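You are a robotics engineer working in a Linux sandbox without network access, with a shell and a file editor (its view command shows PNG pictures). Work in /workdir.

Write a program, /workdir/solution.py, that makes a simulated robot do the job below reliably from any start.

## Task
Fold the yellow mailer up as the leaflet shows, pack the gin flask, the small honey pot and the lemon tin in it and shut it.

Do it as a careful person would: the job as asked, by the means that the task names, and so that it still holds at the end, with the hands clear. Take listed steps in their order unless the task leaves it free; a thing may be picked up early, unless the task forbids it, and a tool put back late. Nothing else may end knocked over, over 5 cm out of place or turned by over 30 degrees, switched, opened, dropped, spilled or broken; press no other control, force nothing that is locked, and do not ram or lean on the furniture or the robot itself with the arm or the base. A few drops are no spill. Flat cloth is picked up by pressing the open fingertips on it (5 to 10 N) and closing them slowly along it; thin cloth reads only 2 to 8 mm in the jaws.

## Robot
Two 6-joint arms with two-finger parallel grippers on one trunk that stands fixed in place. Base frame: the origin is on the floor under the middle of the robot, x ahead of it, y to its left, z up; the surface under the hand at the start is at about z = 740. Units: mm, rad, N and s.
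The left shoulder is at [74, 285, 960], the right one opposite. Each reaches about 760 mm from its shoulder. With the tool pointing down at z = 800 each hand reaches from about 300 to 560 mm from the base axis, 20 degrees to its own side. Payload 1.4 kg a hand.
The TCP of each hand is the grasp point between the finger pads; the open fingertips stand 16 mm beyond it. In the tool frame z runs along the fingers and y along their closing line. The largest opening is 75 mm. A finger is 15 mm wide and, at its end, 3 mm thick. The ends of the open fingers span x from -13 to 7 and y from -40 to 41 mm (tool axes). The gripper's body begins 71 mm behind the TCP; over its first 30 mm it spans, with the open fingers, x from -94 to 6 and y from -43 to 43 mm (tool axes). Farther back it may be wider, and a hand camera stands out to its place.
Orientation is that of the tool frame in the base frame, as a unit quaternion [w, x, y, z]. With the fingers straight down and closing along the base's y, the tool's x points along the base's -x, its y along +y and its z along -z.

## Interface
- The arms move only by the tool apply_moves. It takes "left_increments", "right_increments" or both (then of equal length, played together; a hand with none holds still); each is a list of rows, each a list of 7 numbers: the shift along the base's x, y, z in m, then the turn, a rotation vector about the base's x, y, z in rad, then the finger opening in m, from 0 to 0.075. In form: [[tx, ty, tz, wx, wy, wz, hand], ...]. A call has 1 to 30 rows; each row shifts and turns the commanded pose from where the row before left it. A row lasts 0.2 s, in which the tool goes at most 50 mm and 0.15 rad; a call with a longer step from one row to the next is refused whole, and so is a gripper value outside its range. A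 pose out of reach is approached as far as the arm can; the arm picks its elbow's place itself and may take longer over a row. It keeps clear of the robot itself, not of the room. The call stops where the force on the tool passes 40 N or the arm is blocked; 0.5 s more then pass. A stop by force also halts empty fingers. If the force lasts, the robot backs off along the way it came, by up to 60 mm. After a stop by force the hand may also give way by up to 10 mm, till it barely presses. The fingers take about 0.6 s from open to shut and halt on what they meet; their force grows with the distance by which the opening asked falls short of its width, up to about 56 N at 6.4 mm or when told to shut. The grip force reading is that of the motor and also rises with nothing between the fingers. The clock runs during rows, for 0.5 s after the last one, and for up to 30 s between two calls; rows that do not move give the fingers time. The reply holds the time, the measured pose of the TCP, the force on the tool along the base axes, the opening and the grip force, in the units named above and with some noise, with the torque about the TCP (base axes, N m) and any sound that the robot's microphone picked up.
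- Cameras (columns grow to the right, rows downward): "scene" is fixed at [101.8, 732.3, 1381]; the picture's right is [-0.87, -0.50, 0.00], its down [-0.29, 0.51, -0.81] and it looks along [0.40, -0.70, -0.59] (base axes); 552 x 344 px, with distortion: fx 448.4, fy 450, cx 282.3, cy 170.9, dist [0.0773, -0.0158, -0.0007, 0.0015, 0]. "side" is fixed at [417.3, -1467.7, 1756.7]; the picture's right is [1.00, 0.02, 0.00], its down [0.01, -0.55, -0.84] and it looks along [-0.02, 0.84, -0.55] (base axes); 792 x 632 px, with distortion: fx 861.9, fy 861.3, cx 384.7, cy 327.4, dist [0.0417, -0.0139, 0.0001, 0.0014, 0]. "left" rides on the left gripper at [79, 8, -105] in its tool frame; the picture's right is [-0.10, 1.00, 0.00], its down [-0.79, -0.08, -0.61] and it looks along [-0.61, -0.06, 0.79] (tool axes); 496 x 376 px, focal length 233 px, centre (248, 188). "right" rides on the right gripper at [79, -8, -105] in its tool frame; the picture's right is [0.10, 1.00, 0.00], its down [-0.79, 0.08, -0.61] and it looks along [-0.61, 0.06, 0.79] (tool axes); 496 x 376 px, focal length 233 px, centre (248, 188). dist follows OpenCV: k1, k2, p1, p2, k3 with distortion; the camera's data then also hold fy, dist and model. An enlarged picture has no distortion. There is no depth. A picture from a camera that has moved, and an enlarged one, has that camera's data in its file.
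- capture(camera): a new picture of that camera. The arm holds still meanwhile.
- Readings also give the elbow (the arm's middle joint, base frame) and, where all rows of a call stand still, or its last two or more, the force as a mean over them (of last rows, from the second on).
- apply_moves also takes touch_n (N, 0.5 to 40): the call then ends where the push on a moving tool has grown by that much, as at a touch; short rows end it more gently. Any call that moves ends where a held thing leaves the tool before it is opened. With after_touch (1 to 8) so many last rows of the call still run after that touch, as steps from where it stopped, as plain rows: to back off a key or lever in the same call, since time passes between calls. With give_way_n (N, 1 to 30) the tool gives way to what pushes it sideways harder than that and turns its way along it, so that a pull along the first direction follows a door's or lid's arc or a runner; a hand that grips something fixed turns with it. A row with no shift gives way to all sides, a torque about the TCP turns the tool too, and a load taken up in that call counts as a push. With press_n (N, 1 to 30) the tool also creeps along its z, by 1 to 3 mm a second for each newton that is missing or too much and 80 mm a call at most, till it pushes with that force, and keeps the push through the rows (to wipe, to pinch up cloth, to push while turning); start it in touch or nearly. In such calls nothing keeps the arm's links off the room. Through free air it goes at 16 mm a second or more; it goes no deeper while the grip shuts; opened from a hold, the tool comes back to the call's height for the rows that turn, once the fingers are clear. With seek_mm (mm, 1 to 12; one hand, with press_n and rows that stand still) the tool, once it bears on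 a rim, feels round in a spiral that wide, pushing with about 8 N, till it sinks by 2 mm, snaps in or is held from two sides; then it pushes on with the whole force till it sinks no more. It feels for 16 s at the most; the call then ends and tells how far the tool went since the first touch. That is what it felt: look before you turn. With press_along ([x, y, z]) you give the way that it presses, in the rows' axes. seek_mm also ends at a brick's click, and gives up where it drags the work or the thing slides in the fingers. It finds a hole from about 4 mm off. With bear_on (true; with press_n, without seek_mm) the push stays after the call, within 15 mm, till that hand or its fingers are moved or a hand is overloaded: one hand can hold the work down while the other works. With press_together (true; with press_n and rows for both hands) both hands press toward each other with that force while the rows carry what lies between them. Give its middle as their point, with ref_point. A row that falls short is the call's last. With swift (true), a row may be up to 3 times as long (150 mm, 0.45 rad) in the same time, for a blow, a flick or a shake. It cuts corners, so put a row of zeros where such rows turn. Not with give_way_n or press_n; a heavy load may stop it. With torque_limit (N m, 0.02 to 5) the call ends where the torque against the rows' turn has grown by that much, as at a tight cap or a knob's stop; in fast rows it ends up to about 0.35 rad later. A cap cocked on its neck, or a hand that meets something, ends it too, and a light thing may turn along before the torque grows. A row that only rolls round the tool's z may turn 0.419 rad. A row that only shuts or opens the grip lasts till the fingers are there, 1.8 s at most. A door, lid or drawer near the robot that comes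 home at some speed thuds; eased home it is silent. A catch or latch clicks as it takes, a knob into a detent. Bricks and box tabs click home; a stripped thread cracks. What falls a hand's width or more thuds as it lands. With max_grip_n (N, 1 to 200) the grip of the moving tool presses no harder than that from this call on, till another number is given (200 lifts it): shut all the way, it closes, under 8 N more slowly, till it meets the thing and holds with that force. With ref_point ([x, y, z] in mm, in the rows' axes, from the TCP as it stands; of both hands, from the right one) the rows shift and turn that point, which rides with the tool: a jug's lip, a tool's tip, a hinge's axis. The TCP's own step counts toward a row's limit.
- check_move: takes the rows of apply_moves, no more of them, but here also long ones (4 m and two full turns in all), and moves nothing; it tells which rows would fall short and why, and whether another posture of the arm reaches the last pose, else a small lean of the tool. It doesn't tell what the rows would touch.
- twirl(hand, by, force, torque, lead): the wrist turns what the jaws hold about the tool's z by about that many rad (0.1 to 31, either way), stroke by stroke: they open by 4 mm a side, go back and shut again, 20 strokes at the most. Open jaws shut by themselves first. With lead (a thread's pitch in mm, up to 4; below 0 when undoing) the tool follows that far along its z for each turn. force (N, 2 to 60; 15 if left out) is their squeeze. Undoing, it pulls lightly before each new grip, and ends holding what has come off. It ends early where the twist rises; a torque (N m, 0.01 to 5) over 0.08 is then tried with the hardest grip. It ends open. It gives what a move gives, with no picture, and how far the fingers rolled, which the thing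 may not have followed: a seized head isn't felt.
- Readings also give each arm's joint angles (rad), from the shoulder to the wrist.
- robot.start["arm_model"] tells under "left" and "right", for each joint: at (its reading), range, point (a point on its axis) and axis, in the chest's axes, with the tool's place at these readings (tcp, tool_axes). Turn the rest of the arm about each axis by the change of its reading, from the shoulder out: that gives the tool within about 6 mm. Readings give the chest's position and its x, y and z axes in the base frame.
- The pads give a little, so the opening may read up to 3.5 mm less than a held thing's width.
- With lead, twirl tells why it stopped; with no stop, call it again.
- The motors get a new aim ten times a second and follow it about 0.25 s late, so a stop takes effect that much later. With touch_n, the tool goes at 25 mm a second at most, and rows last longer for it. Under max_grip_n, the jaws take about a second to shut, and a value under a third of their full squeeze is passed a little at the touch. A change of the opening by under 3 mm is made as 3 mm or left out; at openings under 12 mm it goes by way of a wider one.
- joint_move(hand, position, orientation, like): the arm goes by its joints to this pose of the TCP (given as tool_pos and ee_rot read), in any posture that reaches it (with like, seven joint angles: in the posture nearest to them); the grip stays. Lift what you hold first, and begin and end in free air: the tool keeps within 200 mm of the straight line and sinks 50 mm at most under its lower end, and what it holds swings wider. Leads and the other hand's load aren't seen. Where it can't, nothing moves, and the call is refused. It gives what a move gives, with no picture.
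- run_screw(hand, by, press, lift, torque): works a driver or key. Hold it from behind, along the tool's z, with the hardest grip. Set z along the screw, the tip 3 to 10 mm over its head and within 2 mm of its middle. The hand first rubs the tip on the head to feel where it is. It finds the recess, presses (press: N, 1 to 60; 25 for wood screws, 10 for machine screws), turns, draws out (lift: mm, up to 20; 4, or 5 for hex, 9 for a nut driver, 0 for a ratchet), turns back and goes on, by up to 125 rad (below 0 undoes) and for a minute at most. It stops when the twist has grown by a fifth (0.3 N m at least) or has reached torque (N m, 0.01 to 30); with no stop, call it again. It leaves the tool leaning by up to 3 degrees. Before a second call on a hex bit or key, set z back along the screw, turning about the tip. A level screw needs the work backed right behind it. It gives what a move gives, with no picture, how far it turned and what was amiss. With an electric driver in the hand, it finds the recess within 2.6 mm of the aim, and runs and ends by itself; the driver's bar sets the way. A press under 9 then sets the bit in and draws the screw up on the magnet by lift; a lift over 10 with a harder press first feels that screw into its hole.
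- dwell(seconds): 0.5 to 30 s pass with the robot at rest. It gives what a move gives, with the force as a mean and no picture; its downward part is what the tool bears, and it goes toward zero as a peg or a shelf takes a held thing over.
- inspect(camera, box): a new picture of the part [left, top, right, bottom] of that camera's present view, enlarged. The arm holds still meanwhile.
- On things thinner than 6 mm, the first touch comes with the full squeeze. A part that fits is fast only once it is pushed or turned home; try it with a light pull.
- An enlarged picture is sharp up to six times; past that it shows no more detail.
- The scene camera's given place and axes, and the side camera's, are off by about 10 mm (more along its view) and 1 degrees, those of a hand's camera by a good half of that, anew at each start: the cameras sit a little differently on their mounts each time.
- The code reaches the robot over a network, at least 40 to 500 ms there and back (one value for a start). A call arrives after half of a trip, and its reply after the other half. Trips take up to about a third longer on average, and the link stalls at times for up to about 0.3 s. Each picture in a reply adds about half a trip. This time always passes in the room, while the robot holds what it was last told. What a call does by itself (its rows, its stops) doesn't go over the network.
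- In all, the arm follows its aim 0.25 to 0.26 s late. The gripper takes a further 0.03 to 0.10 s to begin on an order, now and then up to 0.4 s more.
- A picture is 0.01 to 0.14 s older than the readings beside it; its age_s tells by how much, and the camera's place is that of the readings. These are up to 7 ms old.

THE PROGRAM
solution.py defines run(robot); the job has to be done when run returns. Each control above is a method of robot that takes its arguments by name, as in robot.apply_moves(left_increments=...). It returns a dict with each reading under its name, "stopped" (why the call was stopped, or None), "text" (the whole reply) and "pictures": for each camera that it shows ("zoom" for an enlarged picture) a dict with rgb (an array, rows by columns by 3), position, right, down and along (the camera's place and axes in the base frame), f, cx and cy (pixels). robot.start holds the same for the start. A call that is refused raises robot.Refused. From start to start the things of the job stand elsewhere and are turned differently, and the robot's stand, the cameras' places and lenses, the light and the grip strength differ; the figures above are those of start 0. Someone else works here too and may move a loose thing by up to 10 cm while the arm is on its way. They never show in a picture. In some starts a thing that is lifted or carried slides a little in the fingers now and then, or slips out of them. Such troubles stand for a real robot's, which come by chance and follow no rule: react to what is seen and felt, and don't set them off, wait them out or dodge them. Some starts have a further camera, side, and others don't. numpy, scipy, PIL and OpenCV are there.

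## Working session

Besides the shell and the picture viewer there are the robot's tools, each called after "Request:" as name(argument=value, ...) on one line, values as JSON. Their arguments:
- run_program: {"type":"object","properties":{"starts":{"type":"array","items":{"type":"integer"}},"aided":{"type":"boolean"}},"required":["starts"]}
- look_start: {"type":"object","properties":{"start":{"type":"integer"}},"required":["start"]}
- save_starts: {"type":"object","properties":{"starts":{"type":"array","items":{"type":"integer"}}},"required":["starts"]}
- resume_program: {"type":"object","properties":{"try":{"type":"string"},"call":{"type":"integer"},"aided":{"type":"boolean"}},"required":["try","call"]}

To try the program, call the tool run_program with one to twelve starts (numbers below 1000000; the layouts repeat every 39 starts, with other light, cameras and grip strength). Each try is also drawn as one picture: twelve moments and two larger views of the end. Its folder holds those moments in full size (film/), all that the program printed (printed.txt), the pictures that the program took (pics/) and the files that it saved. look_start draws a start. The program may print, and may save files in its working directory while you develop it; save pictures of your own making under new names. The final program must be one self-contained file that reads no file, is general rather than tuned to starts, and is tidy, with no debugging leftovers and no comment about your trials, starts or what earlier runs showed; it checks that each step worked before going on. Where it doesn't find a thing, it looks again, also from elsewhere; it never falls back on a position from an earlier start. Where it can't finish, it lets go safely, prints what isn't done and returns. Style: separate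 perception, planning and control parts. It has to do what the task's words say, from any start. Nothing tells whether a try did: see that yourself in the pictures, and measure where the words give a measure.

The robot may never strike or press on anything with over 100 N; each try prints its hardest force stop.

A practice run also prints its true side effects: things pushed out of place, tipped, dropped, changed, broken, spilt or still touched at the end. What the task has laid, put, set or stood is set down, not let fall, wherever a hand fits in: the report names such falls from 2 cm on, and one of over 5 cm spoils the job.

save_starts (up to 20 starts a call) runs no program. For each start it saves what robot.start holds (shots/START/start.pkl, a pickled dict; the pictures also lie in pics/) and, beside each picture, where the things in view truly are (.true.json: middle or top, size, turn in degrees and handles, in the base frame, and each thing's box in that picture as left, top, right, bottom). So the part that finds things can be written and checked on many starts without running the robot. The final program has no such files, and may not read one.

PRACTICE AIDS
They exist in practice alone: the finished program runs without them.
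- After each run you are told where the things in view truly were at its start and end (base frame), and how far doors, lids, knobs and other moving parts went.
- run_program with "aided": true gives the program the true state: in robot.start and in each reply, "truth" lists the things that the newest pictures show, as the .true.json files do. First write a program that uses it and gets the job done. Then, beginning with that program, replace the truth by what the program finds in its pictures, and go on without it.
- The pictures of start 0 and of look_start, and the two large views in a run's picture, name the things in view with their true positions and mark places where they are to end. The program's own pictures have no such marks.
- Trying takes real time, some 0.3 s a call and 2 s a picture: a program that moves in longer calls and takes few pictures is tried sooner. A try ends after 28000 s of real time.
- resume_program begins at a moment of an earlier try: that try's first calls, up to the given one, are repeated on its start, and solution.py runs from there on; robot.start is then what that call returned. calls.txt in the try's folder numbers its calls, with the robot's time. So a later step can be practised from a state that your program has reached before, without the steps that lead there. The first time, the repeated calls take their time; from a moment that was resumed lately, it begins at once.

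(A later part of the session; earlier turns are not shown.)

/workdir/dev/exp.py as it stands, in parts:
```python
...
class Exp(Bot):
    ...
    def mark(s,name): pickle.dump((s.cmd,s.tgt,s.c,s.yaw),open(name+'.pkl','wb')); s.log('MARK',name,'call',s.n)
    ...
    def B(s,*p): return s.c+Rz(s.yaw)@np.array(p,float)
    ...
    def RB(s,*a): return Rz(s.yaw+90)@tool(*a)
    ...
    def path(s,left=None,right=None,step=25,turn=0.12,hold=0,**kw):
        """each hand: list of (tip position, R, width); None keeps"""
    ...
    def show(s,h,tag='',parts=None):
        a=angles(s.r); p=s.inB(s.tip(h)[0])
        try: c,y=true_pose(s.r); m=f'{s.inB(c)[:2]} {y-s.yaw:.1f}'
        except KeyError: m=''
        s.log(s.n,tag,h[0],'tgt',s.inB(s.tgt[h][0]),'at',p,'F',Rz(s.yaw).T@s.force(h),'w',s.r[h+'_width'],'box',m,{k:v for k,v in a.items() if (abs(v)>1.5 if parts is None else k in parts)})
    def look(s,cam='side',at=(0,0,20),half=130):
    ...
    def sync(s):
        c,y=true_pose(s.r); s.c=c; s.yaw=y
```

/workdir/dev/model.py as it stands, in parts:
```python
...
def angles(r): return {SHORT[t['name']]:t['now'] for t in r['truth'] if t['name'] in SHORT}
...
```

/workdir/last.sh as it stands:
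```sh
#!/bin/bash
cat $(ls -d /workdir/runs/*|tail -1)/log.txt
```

Request:
run_program(starts=[0], aided=true)

```text
start 0: the program ran to its end; ended at 38 s after 23 calls; force stops 0; side effects: kit box front is still touched; picture: runs/016_start0/film.png
truly, at the start (base frame, mm): yellow mailer middle [398.0, -63.0, 741.0], turned -98.0 degrees; gin flask middle [425.0, 259.0, 751.0], turned 180.0 degrees; yellow mailer inside top [402.0, -63.0, 743.0], turned -98.0 degrees; small honey pot middle [303.0, -439.0, 756.0], turned 156.0 degrees; lemon tin middle [421.0, -387.0, 749.0], turned 136.0 degrees; yellow mailer left front ear middle [334.0, 62.0, 741.0], turned to -0.0 degrees (shut 90.0, open 0.0); yellow mailer front wall middle [317.0, -50.0, 741.0], turned to 0.0 degrees (shut 90.0, open 0.0); yellow mailer left outer wall middle [416.0, 59.0, 741.0], turned to -0.0 degrees (shut 90.0, open 0.0); yellow mailer left wall top middle [421.0, 91.0, 741.0], turned to 0.0 degrees (shut 90.0, open 0.0); yellow mailer right inner wall middle [371.0, -247.0, 741.0], turned to 0.0 degrees (shut 90.0, open 0.0); yellow mailer right wall top middle [376.0, -216.0, 741.0], turned to 0.0 degrees (shut 90.0, open 0.0); yellow mailer right front ear middle [301.0, -163.0, 741.0], turned to -0.0 degrees (shut 90.0, open 0.0); yellow mailer right outer wall middle [381.0, -184.0, 741.0], turned to -0.0 degrees (shut 90.0, open 0.0); yellow mailer left inner wall middle [426.0, 122.0, 741.0], turned to 0.0 degrees (shut 90.0, open 0.0); yellow mailer left back ear middle [496.0, 38.0, 741.0], turned to 0.0 degrees (shut 90.0, open 0.0); yellow mailer right back ear middle [463.0, -187.0, 741.0], turned to 0.0 degrees (shut 90.0, open 0.0)
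truly, at the end (base frame, mm): yellow mailer middle [391.0, -61.0, 742.0], turned -99.0 degrees; gin flask middle [425.0, 259.0, 751.0], turned 180.0 degrees; yellow mailer inside top [395.0, -62.0, 743.0], turned -99.0 degrees; small honey pot middle [303.0, -439.0, 756.0], turned 156.0 degrees; lemon tin middle [421.0, -387.0, 749.0], turned 136.0 degrees; yellow mailer front wall middle [309.0, -49.0, 742.0], turned to 0.4 degrees (shut 90.0, open 0.0); yellow mailer right front ear middle [292.0, -161.0, 742.0], turned to 0.0 degrees (shut 90.0, open 0.0); yellow mailer right outer wall middle [372.0, -183.0, 742.0], turned to 0.0 degrees (shut 90.0, open 0.0); yellow mailer left front ear middle [327.0, 63.0, 742.0], turned to 0.0 degrees (shut 90.0, open 0.0); yellow mailer right wall top middle [367.0, -214.0, 742.0], turned to -0.0 degrees (shut 90.0, open 0.0); yellow mailer back wall middle [473.0, -74.0, 742.0], turned to -0.1 degrees (shut 90.0, open 0.0); yellow mailer left outer wall middle [409.0, 60.0, 742.0], turned to 0.0 degrees (shut 90.0, open 0.0); yellow mailer right inner wall middle [362.0, -246.0, 742.0], turned to -0.0 degrees (shut 90.0, open 0.0); yellow mailer right back ear middle [454.0, -186.0, 742.0], turned to 0.0 degrees (shut 90.0, open 0.0); yellow mailer left wall top middle [414.0, 92.0, 742.0], turned to -0.0 degrees (shut 90.0, open 0.0); yellow mailer left back ear middle [489.0, 38.0, 742.0], turned to 0.0 degrees (shut 90.0, open 0.0)
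truly, parts that move: yellow mailer left front ear turns from 90 (shut) to 0 (open) degrees: -0 at the start, -0 to -0 on the way, 0 at the end; yellow mailer front wall turns from 90 (shut) to 0 (open) degrees: 0 at the start, 0 to 16 on the way, 0.4 at the end; yellow mailer left outer wall turns from 90 (shut) to 0 (open) degrees: -0 at the start, -0 to -0 on the way, 0 at the end; yellow mailer left wall top turns from 90 (shut) to 0 (open) degrees: 0 at the start, 0 to 0 on the way, -0 at the end; yellow mailer right inner wall turns from 90 (shut) to 0 (open) degrees: 0 at the start, 0 to 0 on the way, -0 at the end; yellow mailer right wall top turns from 90 (shut) to 0 (open) degrees: 0 at the start, 0 to 0 on the way, -0 at the end; yellow mailer right front ear turns from 90 (shut) to 0 (open) degrees: -0 at the start, -0 to -0 on the way, 0 at the end; yellow mailer right outer wall turns from 90 (shut) to 0 (open) degrees: -0 at the start, -0 to -0 on the way, 0 at the end
```

```bash
cd /workdir; ./last.sh
```

```text
3  r tgt [ 30. -79. -25.] at [ 27.  -77.4   0.8] F [ 4.1 -2.  17.2] w 75.0 box [ 0.4 -0.2] 0.2 {}
4 68 r tgt [ 30. -79. -25.] at [ 27.2 -80.1   0.1] F [ 1.3 -1.6 15.4] w 68.1 box [-0.6 -0.4] 0.2 {}
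    grip 0.2
5 62 r tgt [ 30. -79. -25.] at [ 28.  -80.5   0.2] F [-1.1 -0.8 16.4] w 62.1 box [-0.4 -1.4] 0.1 {}
    grip 1.0
6  r tgt [ 30. -79. -25.] at [ 27.5 -81.5   0.2] F [ 0.9 -2.1 15.7] w 59.6 box [-0.6 -0.4] 0.1 {}
    grip 7.0
MARK held call 6
inner at -51.71845076415319
7 0 r tgt [ 30.  -81.5 -25. ] at [ 27.6 -81.8   0.2] F [ 2.2 -7.1 14.4] w 59.6 box [-0.6 -0.4] 0.1 {}
    6.8 [0.01, -0.47, -0.02] -1.6884684382773723
8 3 r tgt [ 30.  -81.5 -23.4] at [ 27.2 -82.    1.6] F [ 1.1 -5.4 14.1] w 59.3 box [-0.6 -0.4] 0.1 {'front': 4.0}
    6.5 [-0.01, -0.48, -0.01] 1.6164834052049246
9 6 r tgt [ 30.  -81.2 -21.9] at [ 27.6 -81.4   3.2] F [ 2.1 -6.3 13.8] w 59.3 box [-0.6 -0.4] 0.1 {'front': 6.9}
    6.1 [0.0, -0.48, 0.02] 4.42260005241569
10 10 r tgt [ 30.  -80.9 -19.9] at [ 28.2 -81.6   5.5] F [ 2.6 -5.8 12.9] w 59.1 box [-0.6 -0.4] 0.1 {'front': 11.4}
    5.6 [0.0, -0.54, 0.07] 8.704762895028011
11 15 r tgt [ 30.  -80.3 -17.4] at [ 27.2 -80.8   8.9] F [ 1.2 -5.1 12.1] w 59.1 box [-0.6 -0.4] 0.1 {'front': 16.0}
    3.8 [-0.02, -0.46, 0.02] 14.015865706775143
14 20 r tgt [ 30.  -79.5 -14.9] at [ 27.  -74.7   8.5] F [ 3.  -4.8 12.1] w 41.4 box [-0.3 -2.4] -0.5 {}
    0.1 [0.01, -0.3, 0.08] 18.572734719753086
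15 30 r tgt [ 30.  -69.6 -14.6] at [ 26.5 -68.6   6.9] F [ 1.7 -3.6  5.2] w 12.4 box [ 0.2 -5.3] -0.6 {}
    0.1 [-0.05, -0.04, -0.05] 28.40664473440377
16 40 r tgt [ 30.  -56.5 -21. ] at [ 26.3 -65.3   4. ] F [ 3.9 -7.2  9.1] w 0.0 box [-0.5 -7.5] -0.7 {}
    43.4 [0.05, -0.02, -0.01] 38.59604227227815
MARK up call 18
19 open r tgt [ 30.  -80.4  -0.9] at [ 24.7 -93.1  29.9] F [-5.5  6.7  7.5] w 74.3 box [-0.5 -7.5] -0.7 {}
20 wait r tgt [ 30.  -80.4  -0.9] at [ 24.7 -93.1  29.9] F [-5.6  5.7  7.3] w 74.3 box [-0.5 -7.5] -0.7 {}
21 wait r tgt [ 30.  -80.4  -0.9] at [ 24.3 -93.1  30.1] F [-4.9  5.3  7.6] w 74.3 box [-0.5 -7.5] -0.7 {}
MARK end call 23
```

View /workdir/v/a.png

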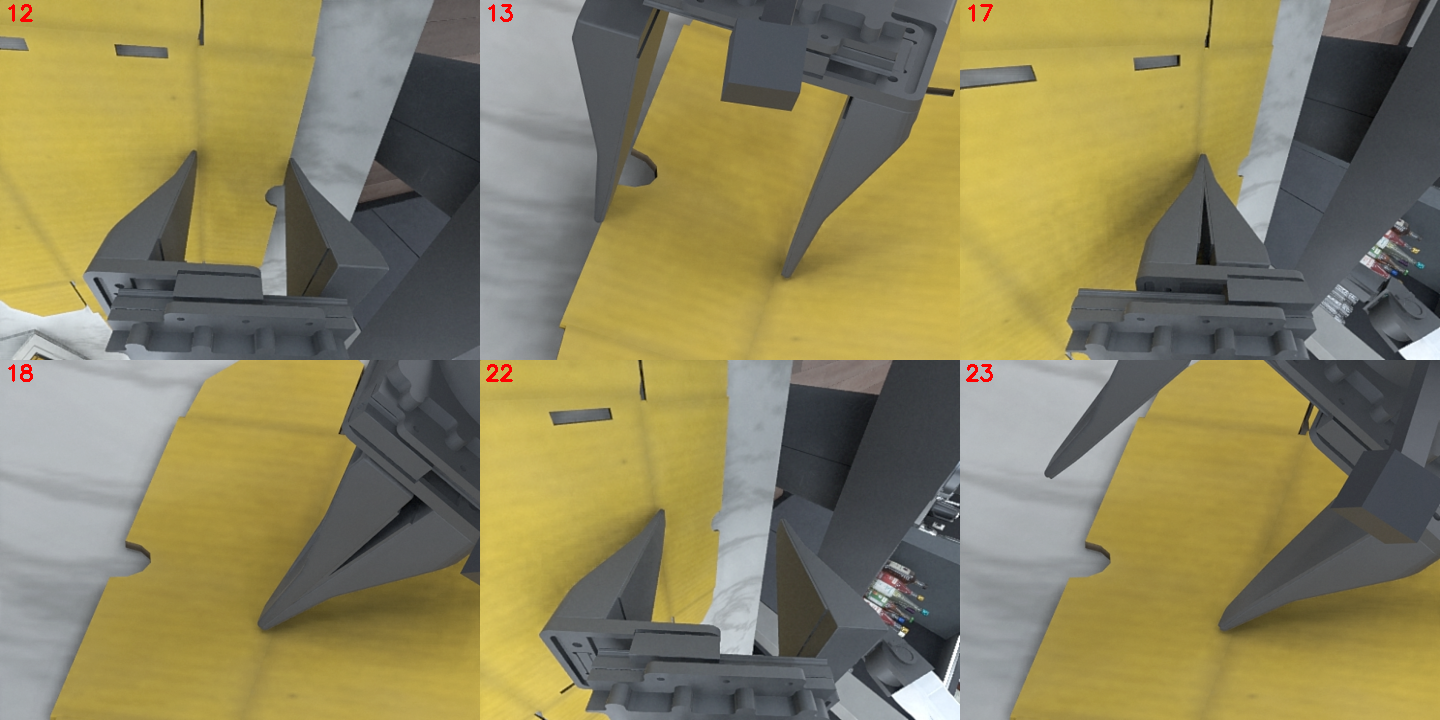

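```bash
cd /workdir; cat > solution.py <<'E'
import sys; sys.path.insert(0,'/workdir/dev')
from exp import *
def run(robot):
    try: go(robot)
    except RuntimeError: pass
def go(robot):
    e=Exp(robot,'/workdir/runs/016_start0/held.pkl'); B=e.B; A=-51.7
    def pose(t,w,g,z=-25):
        R=e.RB(90,0,t); return (B(30,A,z)+R[:,1]*w/2,R,g)
    for k,t in enumerate((12,18,22,25,25,25)):
        w=e.r['right_width']
        e.path(right=[pose(a,w,0) for a in np.linspace(0,t,4)],turn=0.1,max_grip_n=9); e.show('right',f'roll{t}'); e.log('   ',e.r['right_gripper_force'])
        w=min(75,e.r['right_width']+14)
        e.path(right=pose(t,w,w),hold=2); e.show('right','open')
        e.path(right=(),hold=10); e.show('right','wait')
        if angles(e.r)['front']<1: break
        e.path(right=pose(-2,w,w),hold=1); e.show('right','back')
        e.path(right=pose(-2,w-14,0),hold=6,max_grip_n=7); e.show('right','pinch')
        e.look('side',(30,-80,20),60)
    e.mark('end')
E
```

```text
(no output)
```

Request:
resume_program(try="016_start0", call=6, aided=true)

```text
start 0: the program ran to its end; ended at 22 s after 3 calls; force stops 0; side effects: kit box front is still touched; picture: runs/017_start0/film.png
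truly, at the start (base frame, mm): yellow mailer middle [398.0, -63.0, 741.0], turned -98.0 degrees; gin flask middle [425.0, 259.0, 751.0], turned 180.0 degrees; yellow mailer inside top [402.0, -63.0, 743.0], turned -98.0 degrees; small honey pot middle [303.0, -439.0, 756.0], turned 156.0 degrees; lemon tin middle [421.0, -387.0, 749.0], turned 136.0 degrees; yellow mailer left front ear middle [334.0, 62.0, 741.0], turned to -0.0 degrees (shut 90.0, open 0.0); yellow mailer front wall middle [317.0, -50.0, 741.0], turned to 0.0 degrees (shut 90.0, open 0.0); yellow mailer left outer wall middle [416.0, 59.0, 741.0], turned to -0.0 degrees (shut 90.0, open 0.0); yellow mailer left wall top middle [421.0, 91.0, 741.0], turned to 0.0 degrees (shut 90.0, open 0.0); yellow mailer right inner wall middle [371.0, -247.0, 741.0], turned to 0.0 degrees (shut 90.0, open 0.0); yellow mailer right wall top middle [376.0, -216.0, 741.0], turned to 0.0 degrees (shut 90.0, open 0.0); yellow mailer right front ear middle [301.0, -163.0, 741.0], turned to -0.0 degrees (shut 90.0, open 0.0); yellow mailer right outer wall middle [381.0, -184.0, 741.0], turned to -0.0 degrees (shut 90.0, open 0.0); yellow mailer left inner wall middle [426.0, 122.0, 741.0], turned to 0.0 degrees (shut 90.0, open 0.0); yellow mailer left back ear middle [496.0, 38.0, 741.0], turned to 0.0 degrees (shut 90.0, open 0.0); yellow mailer right back ear middle [463.0, -187.0, 741.0], turned to 0.0 degrees (shut 90.0, open 0.0)
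truly, at the end (base frame, mm): yellow mailer middle [398.0, -62.0, 742.0], turned -98.0 degrees; gin flask middle [425.0, 259.0, 751.0], turned 180.0 degrees; yellow mailer inside top [402.0, -63.0, 743.0], turned -98.0 degrees; small honey pot middle [303.0, -439.0, 756.0], turned 156.0 degrees; lemon tin middle [421.0, -387.0, 749.0], turned 136.0 degrees; yellow mailer front wall middle [316.0, -50.0, 742.0], turned to 0.1 degrees (shut 90.0, open 0.0); yellow mailer right front ear middle [301.0, -162.0, 742.0], turned to 0.1 degrees (shut 90.0, open 0.0); yellow mailer right outer wall middle [380.0, -183.0, 742.0], turned to 0.0 degrees (shut 90.0, open 0.0); yellow mailer left front ear middle [334.0, 62.0, 742.0], turned to 0.1 degrees (shut 90.0, open 0.0); yellow mailer right wall top middle [375.0, -215.0, 742.0], turned to -0.0 degrees (shut 90.0, open 0.0); yellow mailer back wall middle [481.0, -74.0, 742.0], turned to -0.0 degrees (shut 90.0, open 0.0); yellow mailer left outer wall middle [416.0, 59.0, 742.0], turned to 0.0 degrees (shut 90.0, open 0.0); yellow mailer right inner wall middle [371.0, -247.0, 742.0], turned to -0.0 degrees (shut 90.0, open 0.0); yellow mailer right back ear middle [462.0, -186.0, 742.0], turned to 0.0 degrees (shut 90.0, open 0.0); yellow mailer left wall top middle [421.0, 91.0, 742.0], turned to -0.0 degrees (shut 90.0, open 0.0); yellow mailer left back ear middle [496.0, 38.0, 742.0], turned to 0.0 degrees (shut 90.0, open 0.0)
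truly, parts that move: yellow mailer left front ear turns from 90 (shut) to 0 (open) degrees: -0 at the start, -0 to 0.1 on the way, 0.1 at the end; yellow mailer front wall turns from 90 (shut) to 0 (open) degrees: 0 at the start, 0 to 0.1 on the way, 0.1 at the end; yellow mailer left outer wall turns from 90 (shut) to 0 (open) degrees: -0 at the start, -0 to -0 on the way, 0 at the end; yellow mailer left wall top turns from 90 (shut) to 0 (open) degrees: 0 at the start, 0 to 0 on the way, -0 at the end; yellow mailer right inner wall turns from 90 (shut) to 0 (open) degrees: 0 at the start, 0 to 0 on the way, -0 at the end; yellow mailer right wall top turns from 90 (shut) to 0 (open) degrees: 0 at the start, 0 to 0 on the way, -0 at the end; yellow mailer right front ear turns from 90 (shut) to 0 (open) degrees: -0 at the start, -0 to 0.1 on the way, 0.1 at the end; yellow mailer right outer wall turns from 90 (shut) to 0 (open) degrees: -0 at the start, -0 to -0 on the way, 0 at the end
```

```bash
cd /workdir; ./last.sh
```

```text
1 roll12 r tgt [ 30.  -80.8 -18.8] at [ 27.  -80.    5.8] F [ 2.8 -2.   9.1] w 48.3 box [-0.7  0.6] 0.1 {}
    0.1
2 open r tgt [ 30.  -82.2 -18.5] at [ 26.9 -86.2   8.1] F [-1.1 -2.  13.1] w 61.4 box [-0.6 -0.4] 0.1 {}
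3 wait r tgt [ 30.  -82.2 -18.5] at [ 26.9 -86.2   8.1] F [-0.5 -2.2 13.1] w 61.4 box [-0.6 -0.4] 0.1 {}
MARK end call 3
```

```bash
cd /workdir; cat > solution.py <<'E'
import sys; sys.path.insert(0,'/workdir/dev')
from exp import *
def run(robot):
    try: go(robot)
    except RuntimeError: pass
def go(robot):
    e=Exp(robot,'/workdir/runs/016_start0/held.pkl'); B=e.B; A=-51.7
    def pose(t,w,g,z=-25):
        R=e.RB(90,0,t); return (B(30,A,z)+R[:,1]*w/2,R,g)
    for k,t in enumerate((12,18,22,25,25,25)):
        w=e.r['right_width']
        e.path(right=[pose(a,w,0) for a in np.linspace(0,t,7)],turn=0.1); e.show('right',f'roll{t}'); e.log('   ',e.r['right_gripper_force'])
        w=min(75,e.r['right_width']+14)
        e.path(right=pose(t,w,w),hold=2); e.show('right','open',['front'])
        e.path(right=(),hold=10); e.show('right','wait',['front'])
        e.path(right=pose(-3,w,w),hold=1); e.show('right','back')
        e.path(right=pose(-3,w-8,w-8),hold=1)
        e.path(right=pose(-3,w-14,0),hold=6,max_grip_n=7); e.show('right','pinch')
        e.look('side',(30,-80,20),60)
        if e.r['right_width']<40: break
    e.mark('end')
E
```

```text
(no output)
```

Request:
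resume_program(try="016_start0", call=6, aided=true)

```text
start 0: the program ran to its end; ended at 39 s after 14 calls; force stops 0; side effects: kit box front is still touched; picture: runs/018_start0/film.png
truly, at the start (base frame, mm): yellow mailer middle [398.0, -63.0, 741.0], turned -98.0 degrees; gin flask middle [425.0, 259.0, 751.0], turned 180.0 degrees; yellow mailer inside top [402.0, -63.0, 743.0], turned -98.0 degrees; small honey pot middle [303.0, -439.0, 756.0], turned 156.0 degrees; lemon tin middle [421.0, -387.0, 749.0], turned 136.0 degrees; yellow mailer left front ear middle [334.0, 62.0, 741.0], turned to -0.0 degrees (shut 90.0, open 0.0); yellow mailer front wall middle [317.0, -50.0, 741.0], turned to 0.0 degrees (shut 90.0, open 0.0); yellow mailer left outer wall middle [416.0, 59.0, 741.0], turned to -0.0 degrees (shut 90.0, open 0.0); yellow mailer left wall top middle [421.0, 91.0, 741.0], turned to 0.0 degrees (shut 90.0, open 0.0); yellow mailer right inner wall middle [371.0, -247.0, 741.0], turned to 0.0 degrees (shut 90.0, open 0.0); yellow mailer right wall top middle [376.0, -216.0, 741.0], turned to 0.0 degrees (shut 90.0, open 0.0); yellow mailer right front ear middle [301.0, -163.0, 741.0], turned to -0.0 degrees (shut 90.0, open 0.0); yellow mailer right outer wall middle [381.0, -184.0, 741.0], turned to -0.0 degrees (shut 90.0, open 0.0); yellow mailer left inner wall middle [426.0, 122.0, 741.0], turned to 0.0 degrees (shut 90.0, open 0.0); yellow mailer left back ear middle [496.0, 38.0, 741.0], turned to 0.0 degrees (shut 90.0, open 0.0); yellow mailer right back ear middle [463.0, -187.0, 741.0], turned to 0.0 degrees (shut 90.0, open 0.0)
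truly, at the end (base frame, mm): yellow mailer middle [390.0, -60.0, 742.0], turned -99.0 degrees; gin flask middle [425.0, 259.0, 751.0], turned 180.0 degrees; yellow mailer inside top [394.0, -61.0, 743.0], turned -99.0 degrees; small honey pot middle [303.0, -439.0, 756.0], turned 156.0 degrees; lemon tin middle [421.0, -387.0, 749.0], turned 136.0 degrees; yellow mailer front wall middle [308.0, -48.0, 741.0], turned to 0.1 degrees (shut 90.0, open 0.0); yellow mailer right front ear middle [292.0, -160.0, 742.0], turned to 0.3 degrees (shut 90.0, open 0.0); yellow mailer right outer wall middle [372.0, -181.0, 742.0], turned to 0.2 degrees (shut 90.0, open 0.0); yellow mailer left front ear middle [326.0, 64.0, 742.0], turned to 0.5 degrees (shut 90.0, open 0.0); yellow mailer right wall top middle [367.0, -213.0, 742.0], turned to -0.0 degrees (shut 90.0, open 0.0); yellow mailer back wall middle [472.0, -72.0, 742.0], turned to -0.1 degrees (shut 90.0, open 0.0); yellow mailer left outer wall middle [408.0, 61.0, 742.0], turned to 0.0 degrees (shut 90.0, open 0.0); yellow mailer right back ear middle [454.0, -185.0, 742.0], turned to 0.0 degrees (shut 90.0, open 0.0); yellow mailer right inner wall middle [362.0, -245.0, 742.0], turned to -0.0 degrees (shut 90.0, open 0.0); yellow mailer left wall top middle [413.0, 93.0, 742.0], turned to 0.0 degrees (shut 90.0, open 0.0); yellow mailer left back ear middle [487.0, 40.0, 742.0], turned to 0.1 degrees (shut 90.0, open 0.0)
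truly, parts that move: yellow mailer left front ear turns from 90 (shut) to 0 (open) degrees: -0 at the start, -0 to 0.5 on the way, 0.5 at the end; yellow mailer front wall turns from 90 (shut) to 0 (open) degrees: 0 at the start, 0 to 13.6 on the way, 0.1 at the end; yellow mailer left outer wall turns from 90 (shut) to 0 (open) degrees: -0 at the start, -0 to -0 on the way, 0 at the end; yellow mailer left wall top turns from 90 (shut) to 0 (open) degrees: 0 at the start, 0 to 0 on the way, 0 at the end; yellow mailer right inner wall turns from 90 (shut) to 0 (open) degrees: 0 at the start, 0 to 0 on the way, -0 at the end; yellow mailer right wall top turns from 90 (shut) to 0 (open) degrees: 0 at the start, 0 to 0 on the way, -0 at the end; yellow mailer right front ear turns from 90 (shut) to 0 (open) degrees: -0 at the start, -0 to 0.3 on the way, 0.3 at the end; yellow mailer right outer wall turns from 90 (shut) to 0 (open) degrees: -0 at the start, -0 to 0.2 on the way, 0.2 at the end
```

```bash
cd /workdir; ./last.sh
```

```text
1 roll12 r tgt [ 30.  -80.8 -18.8] at [ 27.5 -81.5   6.6] F [ 2.5 -4.1 12.4] w 59.1 box [-0.6 -0.4] 0.1 {'front': 13.6}
    4.8
2 open r tgt [ 30.  -87.5 -17.4] at [ 27.3 -87.5   9.2] F [-3.3  1.2 13.5] w 72.7 box [-0.6 -0.4] 0.1 {'front': 0.4}
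3 wait r tgt [ 30.  -87.5 -17.4] at [ 27.3 -87.5   9.2] F [-2.6  0.9 13.5] w 72.7 box [-0.6 -0.4] 0.1 {'front': 0.4}
4 back r tgt [ 30.  -88.2 -26.9] at [ 27.6 -87.6   0.7] F [-2.8  1.3 17.5] w 73.1 box [-0.6 -0.4] 0.1 {}
6 pinch r tgt [ 30.  -81.2 -26.5] at [ 27.7 -88.9  -0.1] F [ 0.1 -4.6 18.1] w 61.9 box [-0.3 -2.4] -0.0 {}
8 roll18 r tgt [ 30.  -81.1 -15.4] at [ 26.4 -73.4   4.3] F [ 3.2 -4.4  9.6] w 12.2 box [-1.4 -8.6] -0.5 {}
    0.0
9 open r tgt [ 30.  -64.2 -21. ] at [ 26.2 -78.4   6.5] F [ 2.1 -6.  11.7] w 26.0 box [-1.4 -8.6] -0.5 {'front': 0.1}
10 wait r tgt [ 30.  -64.2 -21. ] at [ 26.5 -78.    6.5] F [ 2.2 -5.  11.7] w 26.0 box [-1.4 -8.6] -0.5 {'front': 0.1}
11 back r tgt [ 30.  -64.8 -25.7] at [ 26.9 -78.5   1.1] F [-2.7 -2.8 17.7] w 25.8 box [-1.4 -8.6] -0.5 {}
13 pinch r tgt [ 30.  -57.8 -25.3] at [ 26.9 -74.9   1.3] F [-0.6 -6.3 16.9] w 15.4 box [-1.4 -8.6] -0.5 {}
MARK end call 14
```

```bash
cd /workdir
cat > solution.py <<'E'
import sys; sys.path.insert(0,'/workdir/dev')
from exp import *
def run(robot):
    try: go(robot)
    except RuntimeError: pass
def go(robot):
    e=Exp(robot); B=e.B; P=['outR','topR','inR']
    e.path(left=(B(-50,0,100),e.RB(-90,10,0),75),right=(B(230,0,120),e.RB(0,0,15),30))
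    e.path(left=(B(-50,0,-40),),step=20); e.show('left'); e.mark('held')
    for tilt,over in((15,30),(25,30),(8,30)):
        R=e.RB(0,0,tilt); w=30; y=R[:,1]*np.sign(R[2,1]); o=y*w/2
        e.path(right=[(B(228,0,40)+o,R,w),(B(226,0,-7)+o,)],step=12); e.show('right',f't{tilt}')
        e.path(right=(B(216-over,0,-4)+o,),step=8); e.show('right')
        for a in(3,6,10,20,30,45,60):
            r=123-over; t=np.radians(a)
            e.path(right=(B(93+r*np.cos(t),0,r*np.sin(t))+o,),step=8); e.show('right',a,P)
            if a>=20 and angles(e.r)['outR']<3: break
        e.look('side',(130,0,40),110); e.look('right')
        e.path(right=(B(240,0,90)+o,)); e.show('right','back',P)
        e.sync()
        if angles(e.r)['outR']>10: break
    e.look('side',(130,0,40),110)
    e.mark('end')
E
```

```text
(no output)
```

Request:
run_program(starts=[0], aided=true)

```text
start 0: the program ran to its end; ended at 33 s after 26 calls; force stops 0; side effects: kit box is still touched; picture: runs/019_start0/film.png
truly, at the start (base frame, mm): yellow mailer middle [398.0, -63.0, 741.0], turned -98.0 degrees; gin flask middle [425.0, 259.0, 751.0], turned 180.0 degrees; yellow mailer inside top [402.0, -63.0, 743.0], turned -98.0 degrees; small honey pot middle [303.0, -439.0, 756.0], turned 156.0 degrees; lemon tin middle [421.0, -387.0, 749.0], turned 136.0 degrees; yellow mailer left front ear middle [334.0, 62.0, 741.0], turned to -0.0 degrees (shut 90.0, open 0.0); yellow mailer front wall middle [317.0, -50.0, 741.0], turned to 0.0 degrees (shut 90.0, open 0.0); yellow mailer left outer wall middle [416.0, 59.0, 741.0], turned to -0.0 degrees (shut 90.0, open 0.0); yellow mailer left wall top middle [421.0, 91.0, 741.0], turned to 0.0 degrees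 (shut 90.0, open 0.0); yellow mailer right inner wall middle [371.0, -247.0, 741.0], turned to 0.0 degrees (shut 90.0, open 0.0); yellow mailer right wall top middle [376.0, -216.0, 741.0], turned to 0.0 degrees (shut 90.0, open 0.0); yellow mailer right front ear middle [301.0, -163.0, 741.0], turned to -0.0 degrees (shut 90.0, open 0.0); yellow mailer right outer wall middle [381.0, -184.0, 741.0], turned to -0.0 degrees (shut 90.0, open 0.0); yellow mailer left inner wall middle [426.0, 122.0, 741.0], turned to 0.0 degrees (shut 90.0, open 0.0); yellow mailer left back ear middle [496.0, 38.0, 741.0], turned to 0.0 degrees (shut 90.0, open 0.0); yellow mailer right back ear middle [463.0, -187.0, 741.0], turned to 0.0 degrees (shut 90.0, open 0.0)
truly, at the end (base frame, mm): yellow mailer middle [399.0, -62.0, 741.0], turned -98.0 degrees; gin flask middle [425.0, 259.0, 751.0], turned 180.0 degrees; yellow mailer inside top [403.0, -63.0, 743.0], turned -98.0 degrees; small honey pot middle [303.0, -439.0, 756.0], turned 156.0 degrees; lemon tin middle [421.0, -387.0, 749.0], turned 136.0 degrees; yellow mailer left outer wall middle [416.0, 59.0, 742.0], turned to 0.1 degrees (shut 90.0, open 0.0); yellow mailer right inner wall middle [373.0, -240.0, 775.0], turned to 0.9 degrees (shut 90.0, open 0.0); yellow mailer front wall middle [317.0, -50.0, 742.0], turned to 0.0 degrees (shut 90.0, open 0.0); yellow mailer back wall middle [481.0, -75.0, 742.0], turned to -0.0 degrees (shut 90.0, open 0.0); yellow mailer left front ear middle [334.0, 62.0, 742.0], turned to 0.1 degrees (shut 90.0, open 0.0); yellow mailer left back ear middle [496.0, 38.0, 742.0], turned to 0.0 degrees (shut 90.0, open 0.0); yellow mailer left wall top middle [421.0, 91.0, 742.0],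 turned to -0.0 degrees (shut 90.0, open 0.0); yellow mailer right wall top middle [377.0, -213.0, 759.0], turned to 13.3 degrees (shut 90.0, open 0.0); yellow mailer left inner wall middle [426.0, 122.0, 742.0], turned to -0.0 degrees (shut 90.0, open 0.0); yellow mailer right outer wall middle [381.0, -183.0, 749.0], turned to 15.7 degrees (shut 90.0, open 0.0); yellow mailer lid middle [561.0, -86.0, 742.0], turned to -0.0 degrees (shut 90.0, open 0.0)
truly, parts that move: yellow mailer left front ear turns from 90 (shut) to 0 (open) degrees: -0 at the start, -0 to 0.1 on the way, 0.1 at the end; yellow mailer front wall turns from 90 (shut) to 0 (open) degrees: 0 at the start, 0 to 0 on the way, 0 at the end; yellow mailer left outer wall turns from 90 (shut) to 0 (open) degrees: -0 at the start, -0 to 0.1 on the way, 0.1 at the end; yellow mailer left wall top turns from 90 (shut) to 0 (open) degrees: 0 at the start, 0 to 0 on the way, -0 at the end; yellow mailer right inner wall turns from 90 (shut) to 0 (open) degrees: 0 at the start, -1.6 to 14.7 on the way, 0.9 at the end; yellow mailer right wall top turns from 90 (shut) to 0 (open) degrees: 0 at the start, 0 to 27.7 on the way, 13.3 at the end; yellow mailer right front ear turns from 90 (shut) to 0 (open) degrees: -0 at the start, -0 to -0 on the way, 0 at the end; yellow mailer right outer wall turns from 90 (shut) to 0 (open) degrees: -0 at the start, -0 to 41.7 on the way, 15.7 at the end
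```

```bash
cd /workdir; ./last.sh
```

```text
2  l tgt [-50.   0. -40.] at [-46.6   2.4   0.7] F [-4.2 -6.8 15.1] w 75.0 box [ 0.4 -0.2] 0.2 {}
MARK held call 2
3 t15 r tgt [211.5  -0.   -3.1] at [213.7   3.1   1.5] F [ 1.2 -0.   4.3] w 30.1 box [ 0.4 -0.2] 0.2 {}
4  r tgt [171.5  -0.   -0.1] at [195.5   2.7   1. ] F [ 6.7 -3.1  4.1] w 30.6 box [0.3 0.8] 0.2 {}
5 3 r tgt [171.4  -0.    8.7] at [195.8   2.4   0.8] F [ 7.2  1.8 -2.2] w 30.6 box [0.3 0.8] 0.2 {'inR': -0.0, 'topR': -0.0, 'outR': 0.0}
6 6 r tgt [171.    0.   13.6] at [195.9   1.8   4.1] F [ 6.9  1.5 -2.7] w 30.6 box [-0.7  0.6] 0.2 {'inR': -0.0, 'topR': -0.0, 'outR': 1.5}
7 10 r tgt [170.1   0.   20. ] at [195.    2.5  10.7] F [ 6.6  1.1 -3.3] w 30.6 box [-0.7  0.6] 0.2 {'inR': 1.9, 'topR': 2.2, 'outR': 2.4}
8 20 r tgt [165.9   0.   35.7] at [191.1   2.8  27.3] F [ 6.7  0.3 -1.3] w 30.6 box [-0.7  0.6] 0.2 {'inR': 8.9, 'topR': 9.3, 'outR': 3.9}
9 30 r tgt [159.1  -0.   50.4] at [184.7   2.9  42.6] F [ 4.5  1.2 -0.2] w 30.6 box [-0.7  0.6] 0.2 {'inR': 14.7, 'topR': 15.8, 'outR': 6.0}
10 45 r tgt [144.3  -0.   69.6] at [148.2  -3.9  62.6] F [ 0.1  1.6 -1.3] w 30.1 box [-0.7  0.6] 0.2 {'topR': 11.2, 'inR': -1.6, 'outR': 0.1}
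13 back r tgt [225.5   0.   93.9] at [224.6  -4.1  87.3] F [-1.   1.9 -2.5] w 30.1 box [-0.7  0.6] 0.2 {'inR': -1.6, 'topR': 11.2, 'outR': 0.1}
14 t25 r tgt [212.4   0.   -0.7] at [212.9   3.2   4.5] F [-0.6 -0.3  3. ] w 30.1 box [0. 0.] 0.0 {'topR': 11.2}
15  r tgt [172.4   0.    2.3] at [189.9   5.1   4.1] F [6.3 0.9 2.3] w 30.6 box [0. 0.] 0.0 {'inR': 1.9, 'topR': 15.1}
16 3 r tgt [172.3   0.   11.2] at [181.6   3.6   5.3] F [ 2.3  3.1 -0.8] w 30.4 box [0. 0.] 0.0 {'inR': 4.2, 'topR': 19.9, 'outR': 2.3}
17 6 r tgt [171.9   0.   16.1] at [178.8   2.4  10.9] F [ 1.4  4.4 -2.2] w 30.4 box [0. 0.] 0.0 {'inR': 4.0, 'topR': 19.8, 'outR': 5.6}
18 10 r tgt [171.    0.   22.5] at [177.3   2.5  17.3] F [ 1.4  1.8 -1.1] w 30.4 box [0. 0.] 0.0 {'inR': 4.5, 'topR': 20.9, 'outR': 7.7}
19 20 r tgt [166.8   0.   38.1] at [172.6  -1.   31. ] F [ 1.5  0.3 -4.4] w 30.4 box [0. 0.] 0.0 {'inR': 5.7, 'topR': 23.4, 'outR': 11.4}
20 30 r tgt [159.9   0.   52.8] at [165.5  -2.3  44.3] F [ 1.9 -0.3 -2.7] w 30.4 box [0. 0.] 0.0 {'inR': 7.6, 'topR': 27.0, 'outR': 15.6}
21 45 r tgt [145.2  -0.   72.1] at [150.1  -1.   65.9] F [-0.   6.6 -3.7] w 30.4 box [0. 0.] 0.0 {'inR': 7.6, 'topR': 27.2, 'outR': 28.2}
22 60 r tgt [125.9   0.   86.9] at [132.4  -1.4  80. ] F [ 2.1  1.  -2.5] w 30.4 box [0. 0.] 0.0 {'inR': 7.8, 'topR': 27.7, 'outR': 41.7}
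25 back r tgt [226.4   0.   96.3] at [223.7  -3.6  92.9] F [-1.5 -5.5 -1.1] w 30.1 box [0. 0.] 0.0 {'inR': 0.9, 'topR': 13.3, 'outR': 15.7}
MARK end call 26
```

```bash
cd /workdir
cat > solution.py <<'E'
import sys; sys.path.insert(0,'/workdir/dev')
from exp import *
def run(robot):
    try: go(robot)
    except RuntimeError: pass
def go(robot):
    e=Exp(robot,'/workdir/runs/019_start0/end.pkl'); B=e.B; P=['outR','topR','inR']
    e.path(left=(B(-100,0,60),None,75)); e.path(left=(B(-200,0,120),)); e.show('right','free',P)
    R=e.RB(0,0,40); w=0
    e.path(right=[(B(240,0,40),R,0),(B(215,0,8),),(B(170,0,6),)],step=12); e.show('right','under',P); e.look('side',(130,0,40),110)
    def arc(a,r=48): t=np.radians(a); return B(93+r*np.cos(t),0,r*np.sin(t))
    last=10
    for top in (60,90,110,130):
        e.path(right=[(arc(a),) for a in np.linspace(last,top,5)],step=8); e.show('right',top,P)
        e.path(right=(),hold=1); e.look('side',(100,0,40),110)
        e.path(right=[(arc(a),) for a in np.linspace(top,top-45,4)],step=8); e.show('right','back',P); last=top-45
        e.path(right=(),hold=15); e.show('right','wait',P)
    e.look('side',(130,0,40),110)
    e.mark('end')
E
```

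```text
(no output)
```

Request:
resume_program(try="019_start0", call=26, aided=true)

```text
start 0: the program ran to its end; ended at 79 s after 25 calls; force stops 0; side effects: kit box right inner is still touched; picture: runs/020_start0/film.png
truly, at the start (base frame, mm): yellow mailer middle [398.0, -63.0, 741.0], turned -98.0 degrees; gin flask middle [425.0, 259.0, 751.0], turned 180.0 degrees; yellow mailer inside top [402.0, -63.0, 743.0], turned -98.0 degrees; small honey pot middle [303.0, -439.0, 756.0], turned 156.0 degrees; lemon tin middle [421.0, -387.0, 749.0], turned 136.0 degrees; yellow mailer left front ear middle [334.0, 62.0, 741.0], turned to -0.0 degrees (shut 90.0, open 0.0); yellow mailer front wall middle [317.0, -50.0, 741.0], turned to 0.0 degrees (shut 90.0, open 0.0); yellow mailer left outer wall middle [416.0, 59.0, 741.0], turned to -0.0 degrees (shut 90.0, open 0.0); yellow mailer left wall top middle [421.0, 91.0, 741.0], turned to 0.0 degrees (shut 90.0, open 0.0); yellow mailer right inner wall middle [371.0, -247.0, 741.0], turned to 0.0 degrees (shut 90.0, open 0.0); yellow mailer right wall top middle [376.0, -216.0, 741.0], turned to 0.0 degrees (shut 90.0, open 0.0); yellow mailer right front ear middle [301.0, -163.0, 741.0], turned to -0.0 degrees (shut 90.0, open 0.0); yellow mailer right outer wall middle [381.0, -184.0, 741.0], turned to -0.0 degrees (shut 90.0, open 0.0); yellow mailer left inner wall middle [426.0, 122.0, 741.0], turned to 0.0 degrees (shut 90.0, open 0.0); yellow mailer left back ear middle [496.0, 38.0, 741.0], turned to 0.0 degrees (shut 90.0, open 0.0); yellow mailer right back ear middle [463.0, -187.0, 741.0], turned to 0.0 degrees (shut 90.0, open 0.0)
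truly, at the end (base frame, mm): yellow mailer middle [405.0, 15.0, 746.0], turned -106.0 degrees; gin flask middle [435.0, 285.0, 751.0], turned -170.0 degrees; yellow mailer inside top [409.0, 14.0, 747.0], turned -106.0 degrees; small honey pot middle [303.0, -439.0, 756.0], turned 156.0 degrees; lemon tin middle [421.0, -387.0, 749.0], turned 136.0 degrees; yellow mailer right inner wall middle [358.0, -145.0, 806.0], turned to 2.5 degrees (shut 90.0, open 0.0); yellow mailer right wall top middle [364.0, -125.0, 781.0], turned to 17.0 degrees (shut 90.0, open 0.0); yellow mailer right outer wall middle [372.0, -99.0, 764.0], turned to 28.4 degrees (shut 90.0, open 0.0); yellow mailer right back ear middle [451.0, -117.0, 750.0], turned to 0.0 degrees (shut 90.0, open 0.0); yellow mailer left outer wall middle [440.0, 132.0, 742.0], turned to 1.4 degrees (shut 90.0, open 0.0); yellow mailer left wall top middle [449.0, 163.0, 742.0], turned to 0.4 degrees (shut 90.0, open 0.0); yellow mailer right front ear middle [295.0, -71.0, 750.0], turned to 0.0 degrees (shut 90.0, open 0.0); yellow mailer left inner wall middle [458.0, 194.0, 742.0], turned to 0.3 degrees (shut 90.0, open 0.0); yellow mailer left front ear middle [359.0, 147.0, 742.0], turned to 1.1 degrees (shut 90.0, open 0.0); yellow mailer right lid wing middle [534.0, -131.0, 750.0], turned to 0.0 degrees (shut 90.0, open 0.0); yellow mailer left back ear middle [516.0, 100.0, 742.0], turned to 1.0 degrees (shut 90.0, open 0.0)
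truly, parts that move: yellow mailer left front ear turns from 90 (shut) to 0 (open) degrees: -0 at the start, -0 to 1.1 on the way, 1.1 at the end; yellow mailer front wall turns from 90 (shut) to 0 (open) degrees: 0 at the start, 0 to 0.1 on the way, 0.1 at the end; yellow mailer left outer wall turns from 90 (shut) to 0 (open) degrees: -0 at the start, -0 to 1.7 on the way, 1.4 at the end; yellow mailer left wall top turns from 90 (shut) to 0 (open) degrees: 0 at the start, 0 to 0.6 on the way, 0.4 at the end; yellow mailer right inner wall turns from 90 (shut) to 0 (open) degrees: 0 at the start, -1.6 to 14.7 on the way, 2.5 at the end; yellow mailer right wall top turns from 90 (shut) to 0 (open) degrees: 0 at the start, 0 to 27.7 on the way, 17 at the end; yellow mailer right front ear turns from 90 (shut) to 0 (open) degrees: -0 at the start, -0 to -0 on the way, 0 at the end; yellow mailer right outer wall turns from 90 (shut) to 0 (open) degrees: -0 at the start, -0 to 42.2 on the way, 28.4 at the end
```

```bash
cd /workdir; ./last.sh
```

```text
2 free r tgt [226.4   0.   96.3] at [223.4  -3.1  94. ] F [-0.6 -0.5 -1.1] w 30.1 box [-0.8 -1.1] -0.7 {'inR': 0.9, 'topR': 13.3, 'outR': 15.7}
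3 under r tgt [170.   0.   6.] at [171.9   1.    4.4] F [1.6 2.4 0.2] w 0.0 box [-10.   -0.4] -0.8 {'inR': 1.3, 'topR': 14.0, 'outR': 17.5}
5 60 r tgt [117.    0.   41.6] at [118.5  -0.8  37.6] F [ 1.8  4.1 -2.5] w 0.0 box [-48.8   2.1] -2.0 {'inR': 2.3, 'topR': 16.6, 'outR': 26.1}
8 back r tgt [139.4  -0.   12.4] at [137.3   1.9  16.3] F [-0.5 -0.4  2.2] w 0.0 box [-48.6   1.1] -2.0 {'inR': 1.7, 'topR': 15.2, 'outR': 19.3}
9 wait r tgt [139.4  -0.   12.4] at [137.4   1.1  16. ] F [ 0.4 -0.7  1.5] w 0.0 box [-48.6   1.1] -2.0 {'inR': 1.7, 'topR': 15.0, 'outR': 19.3}
10 90 r tgt [93.  0. 48.] at [96.3 -3.3 45.2] F [ 2.4  0.6 -0.4] w 0.0 box [-50.5  -0.1] -2.9 {'inR': 5.8, 'topR': 23.6, 'outR': 37.1}
13 back r tgt [126.9  -0.   33.9] at [125.8   3.1  37.4] F [-1.6  1.9  0.9] w 0.0 box [-49.6   1. ] -2.8 {'inR': 2.6, 'topR': 17.2, 'outR': 25.2}
14 wait r tgt [126.9  -0.   33.9] at [125.8   2.6  37.4] F [-0.9  0.3  2.2] w 0.0 box [-49.5   0. ] -2.8 {'inR': 2.6, 'topR': 17.1, 'outR': 25.2}
15 110 r tgt [76.6 -0.  45.1] at [82.9 -6.6 43.4] F [ 2.6 -1.9 -0.1] w 0.0 box [-57.   -4.1] -4.9 {'inR': 4.1, 'topR': 21.7, 'outR': 42.2}
18 back r tgt [113.3   0.   43.5] at [112.2   0.6  42.2] F [-1.   1.8 -0.5] w 0.0 box [-57.1  -3.1] -4.8 {'inR': 2.8, 'topR': 17.4, 'outR': 27.8}
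19 wait r tgt [113.3   0.   43.5] at [113.1   1.1  42.1] F [-0.1  0.3 -0.7] w 0.0 box [-57.1  -3.1] -4.8 {'inR': 2.7, 'topR': 17.3, 'outR': 27.7}
20 130 r tgt [62.1  0.  36.8] at [65.7 -5.9 41.3] F [ 3. -6.  4.] w 0.0 box [-76.1  -4.8] -8.1 {'inR': 5.0, 'topR': 22.2, 'outR': 41.7}
23 back r tgt [97.2 -0.  47.8] at [94.7 -0.8 43.9] F [-1.5  3.4 -2.7] w 0.0 box [-76.2  -3.8] -8.1 {'inR': 2.7, 'topR': 17.3, 'outR': 28.4}
24 wait r tgt [97.2 -0.  47.8] at [96.  -1.8 43.8] F [-1.1  3.7 -2.5] w 0.0 box [-77.1  -4.9] -8.1 {'inR': 2.5, 'topR': 17.0, 'outR': 28.4}
MARK end call 25
```

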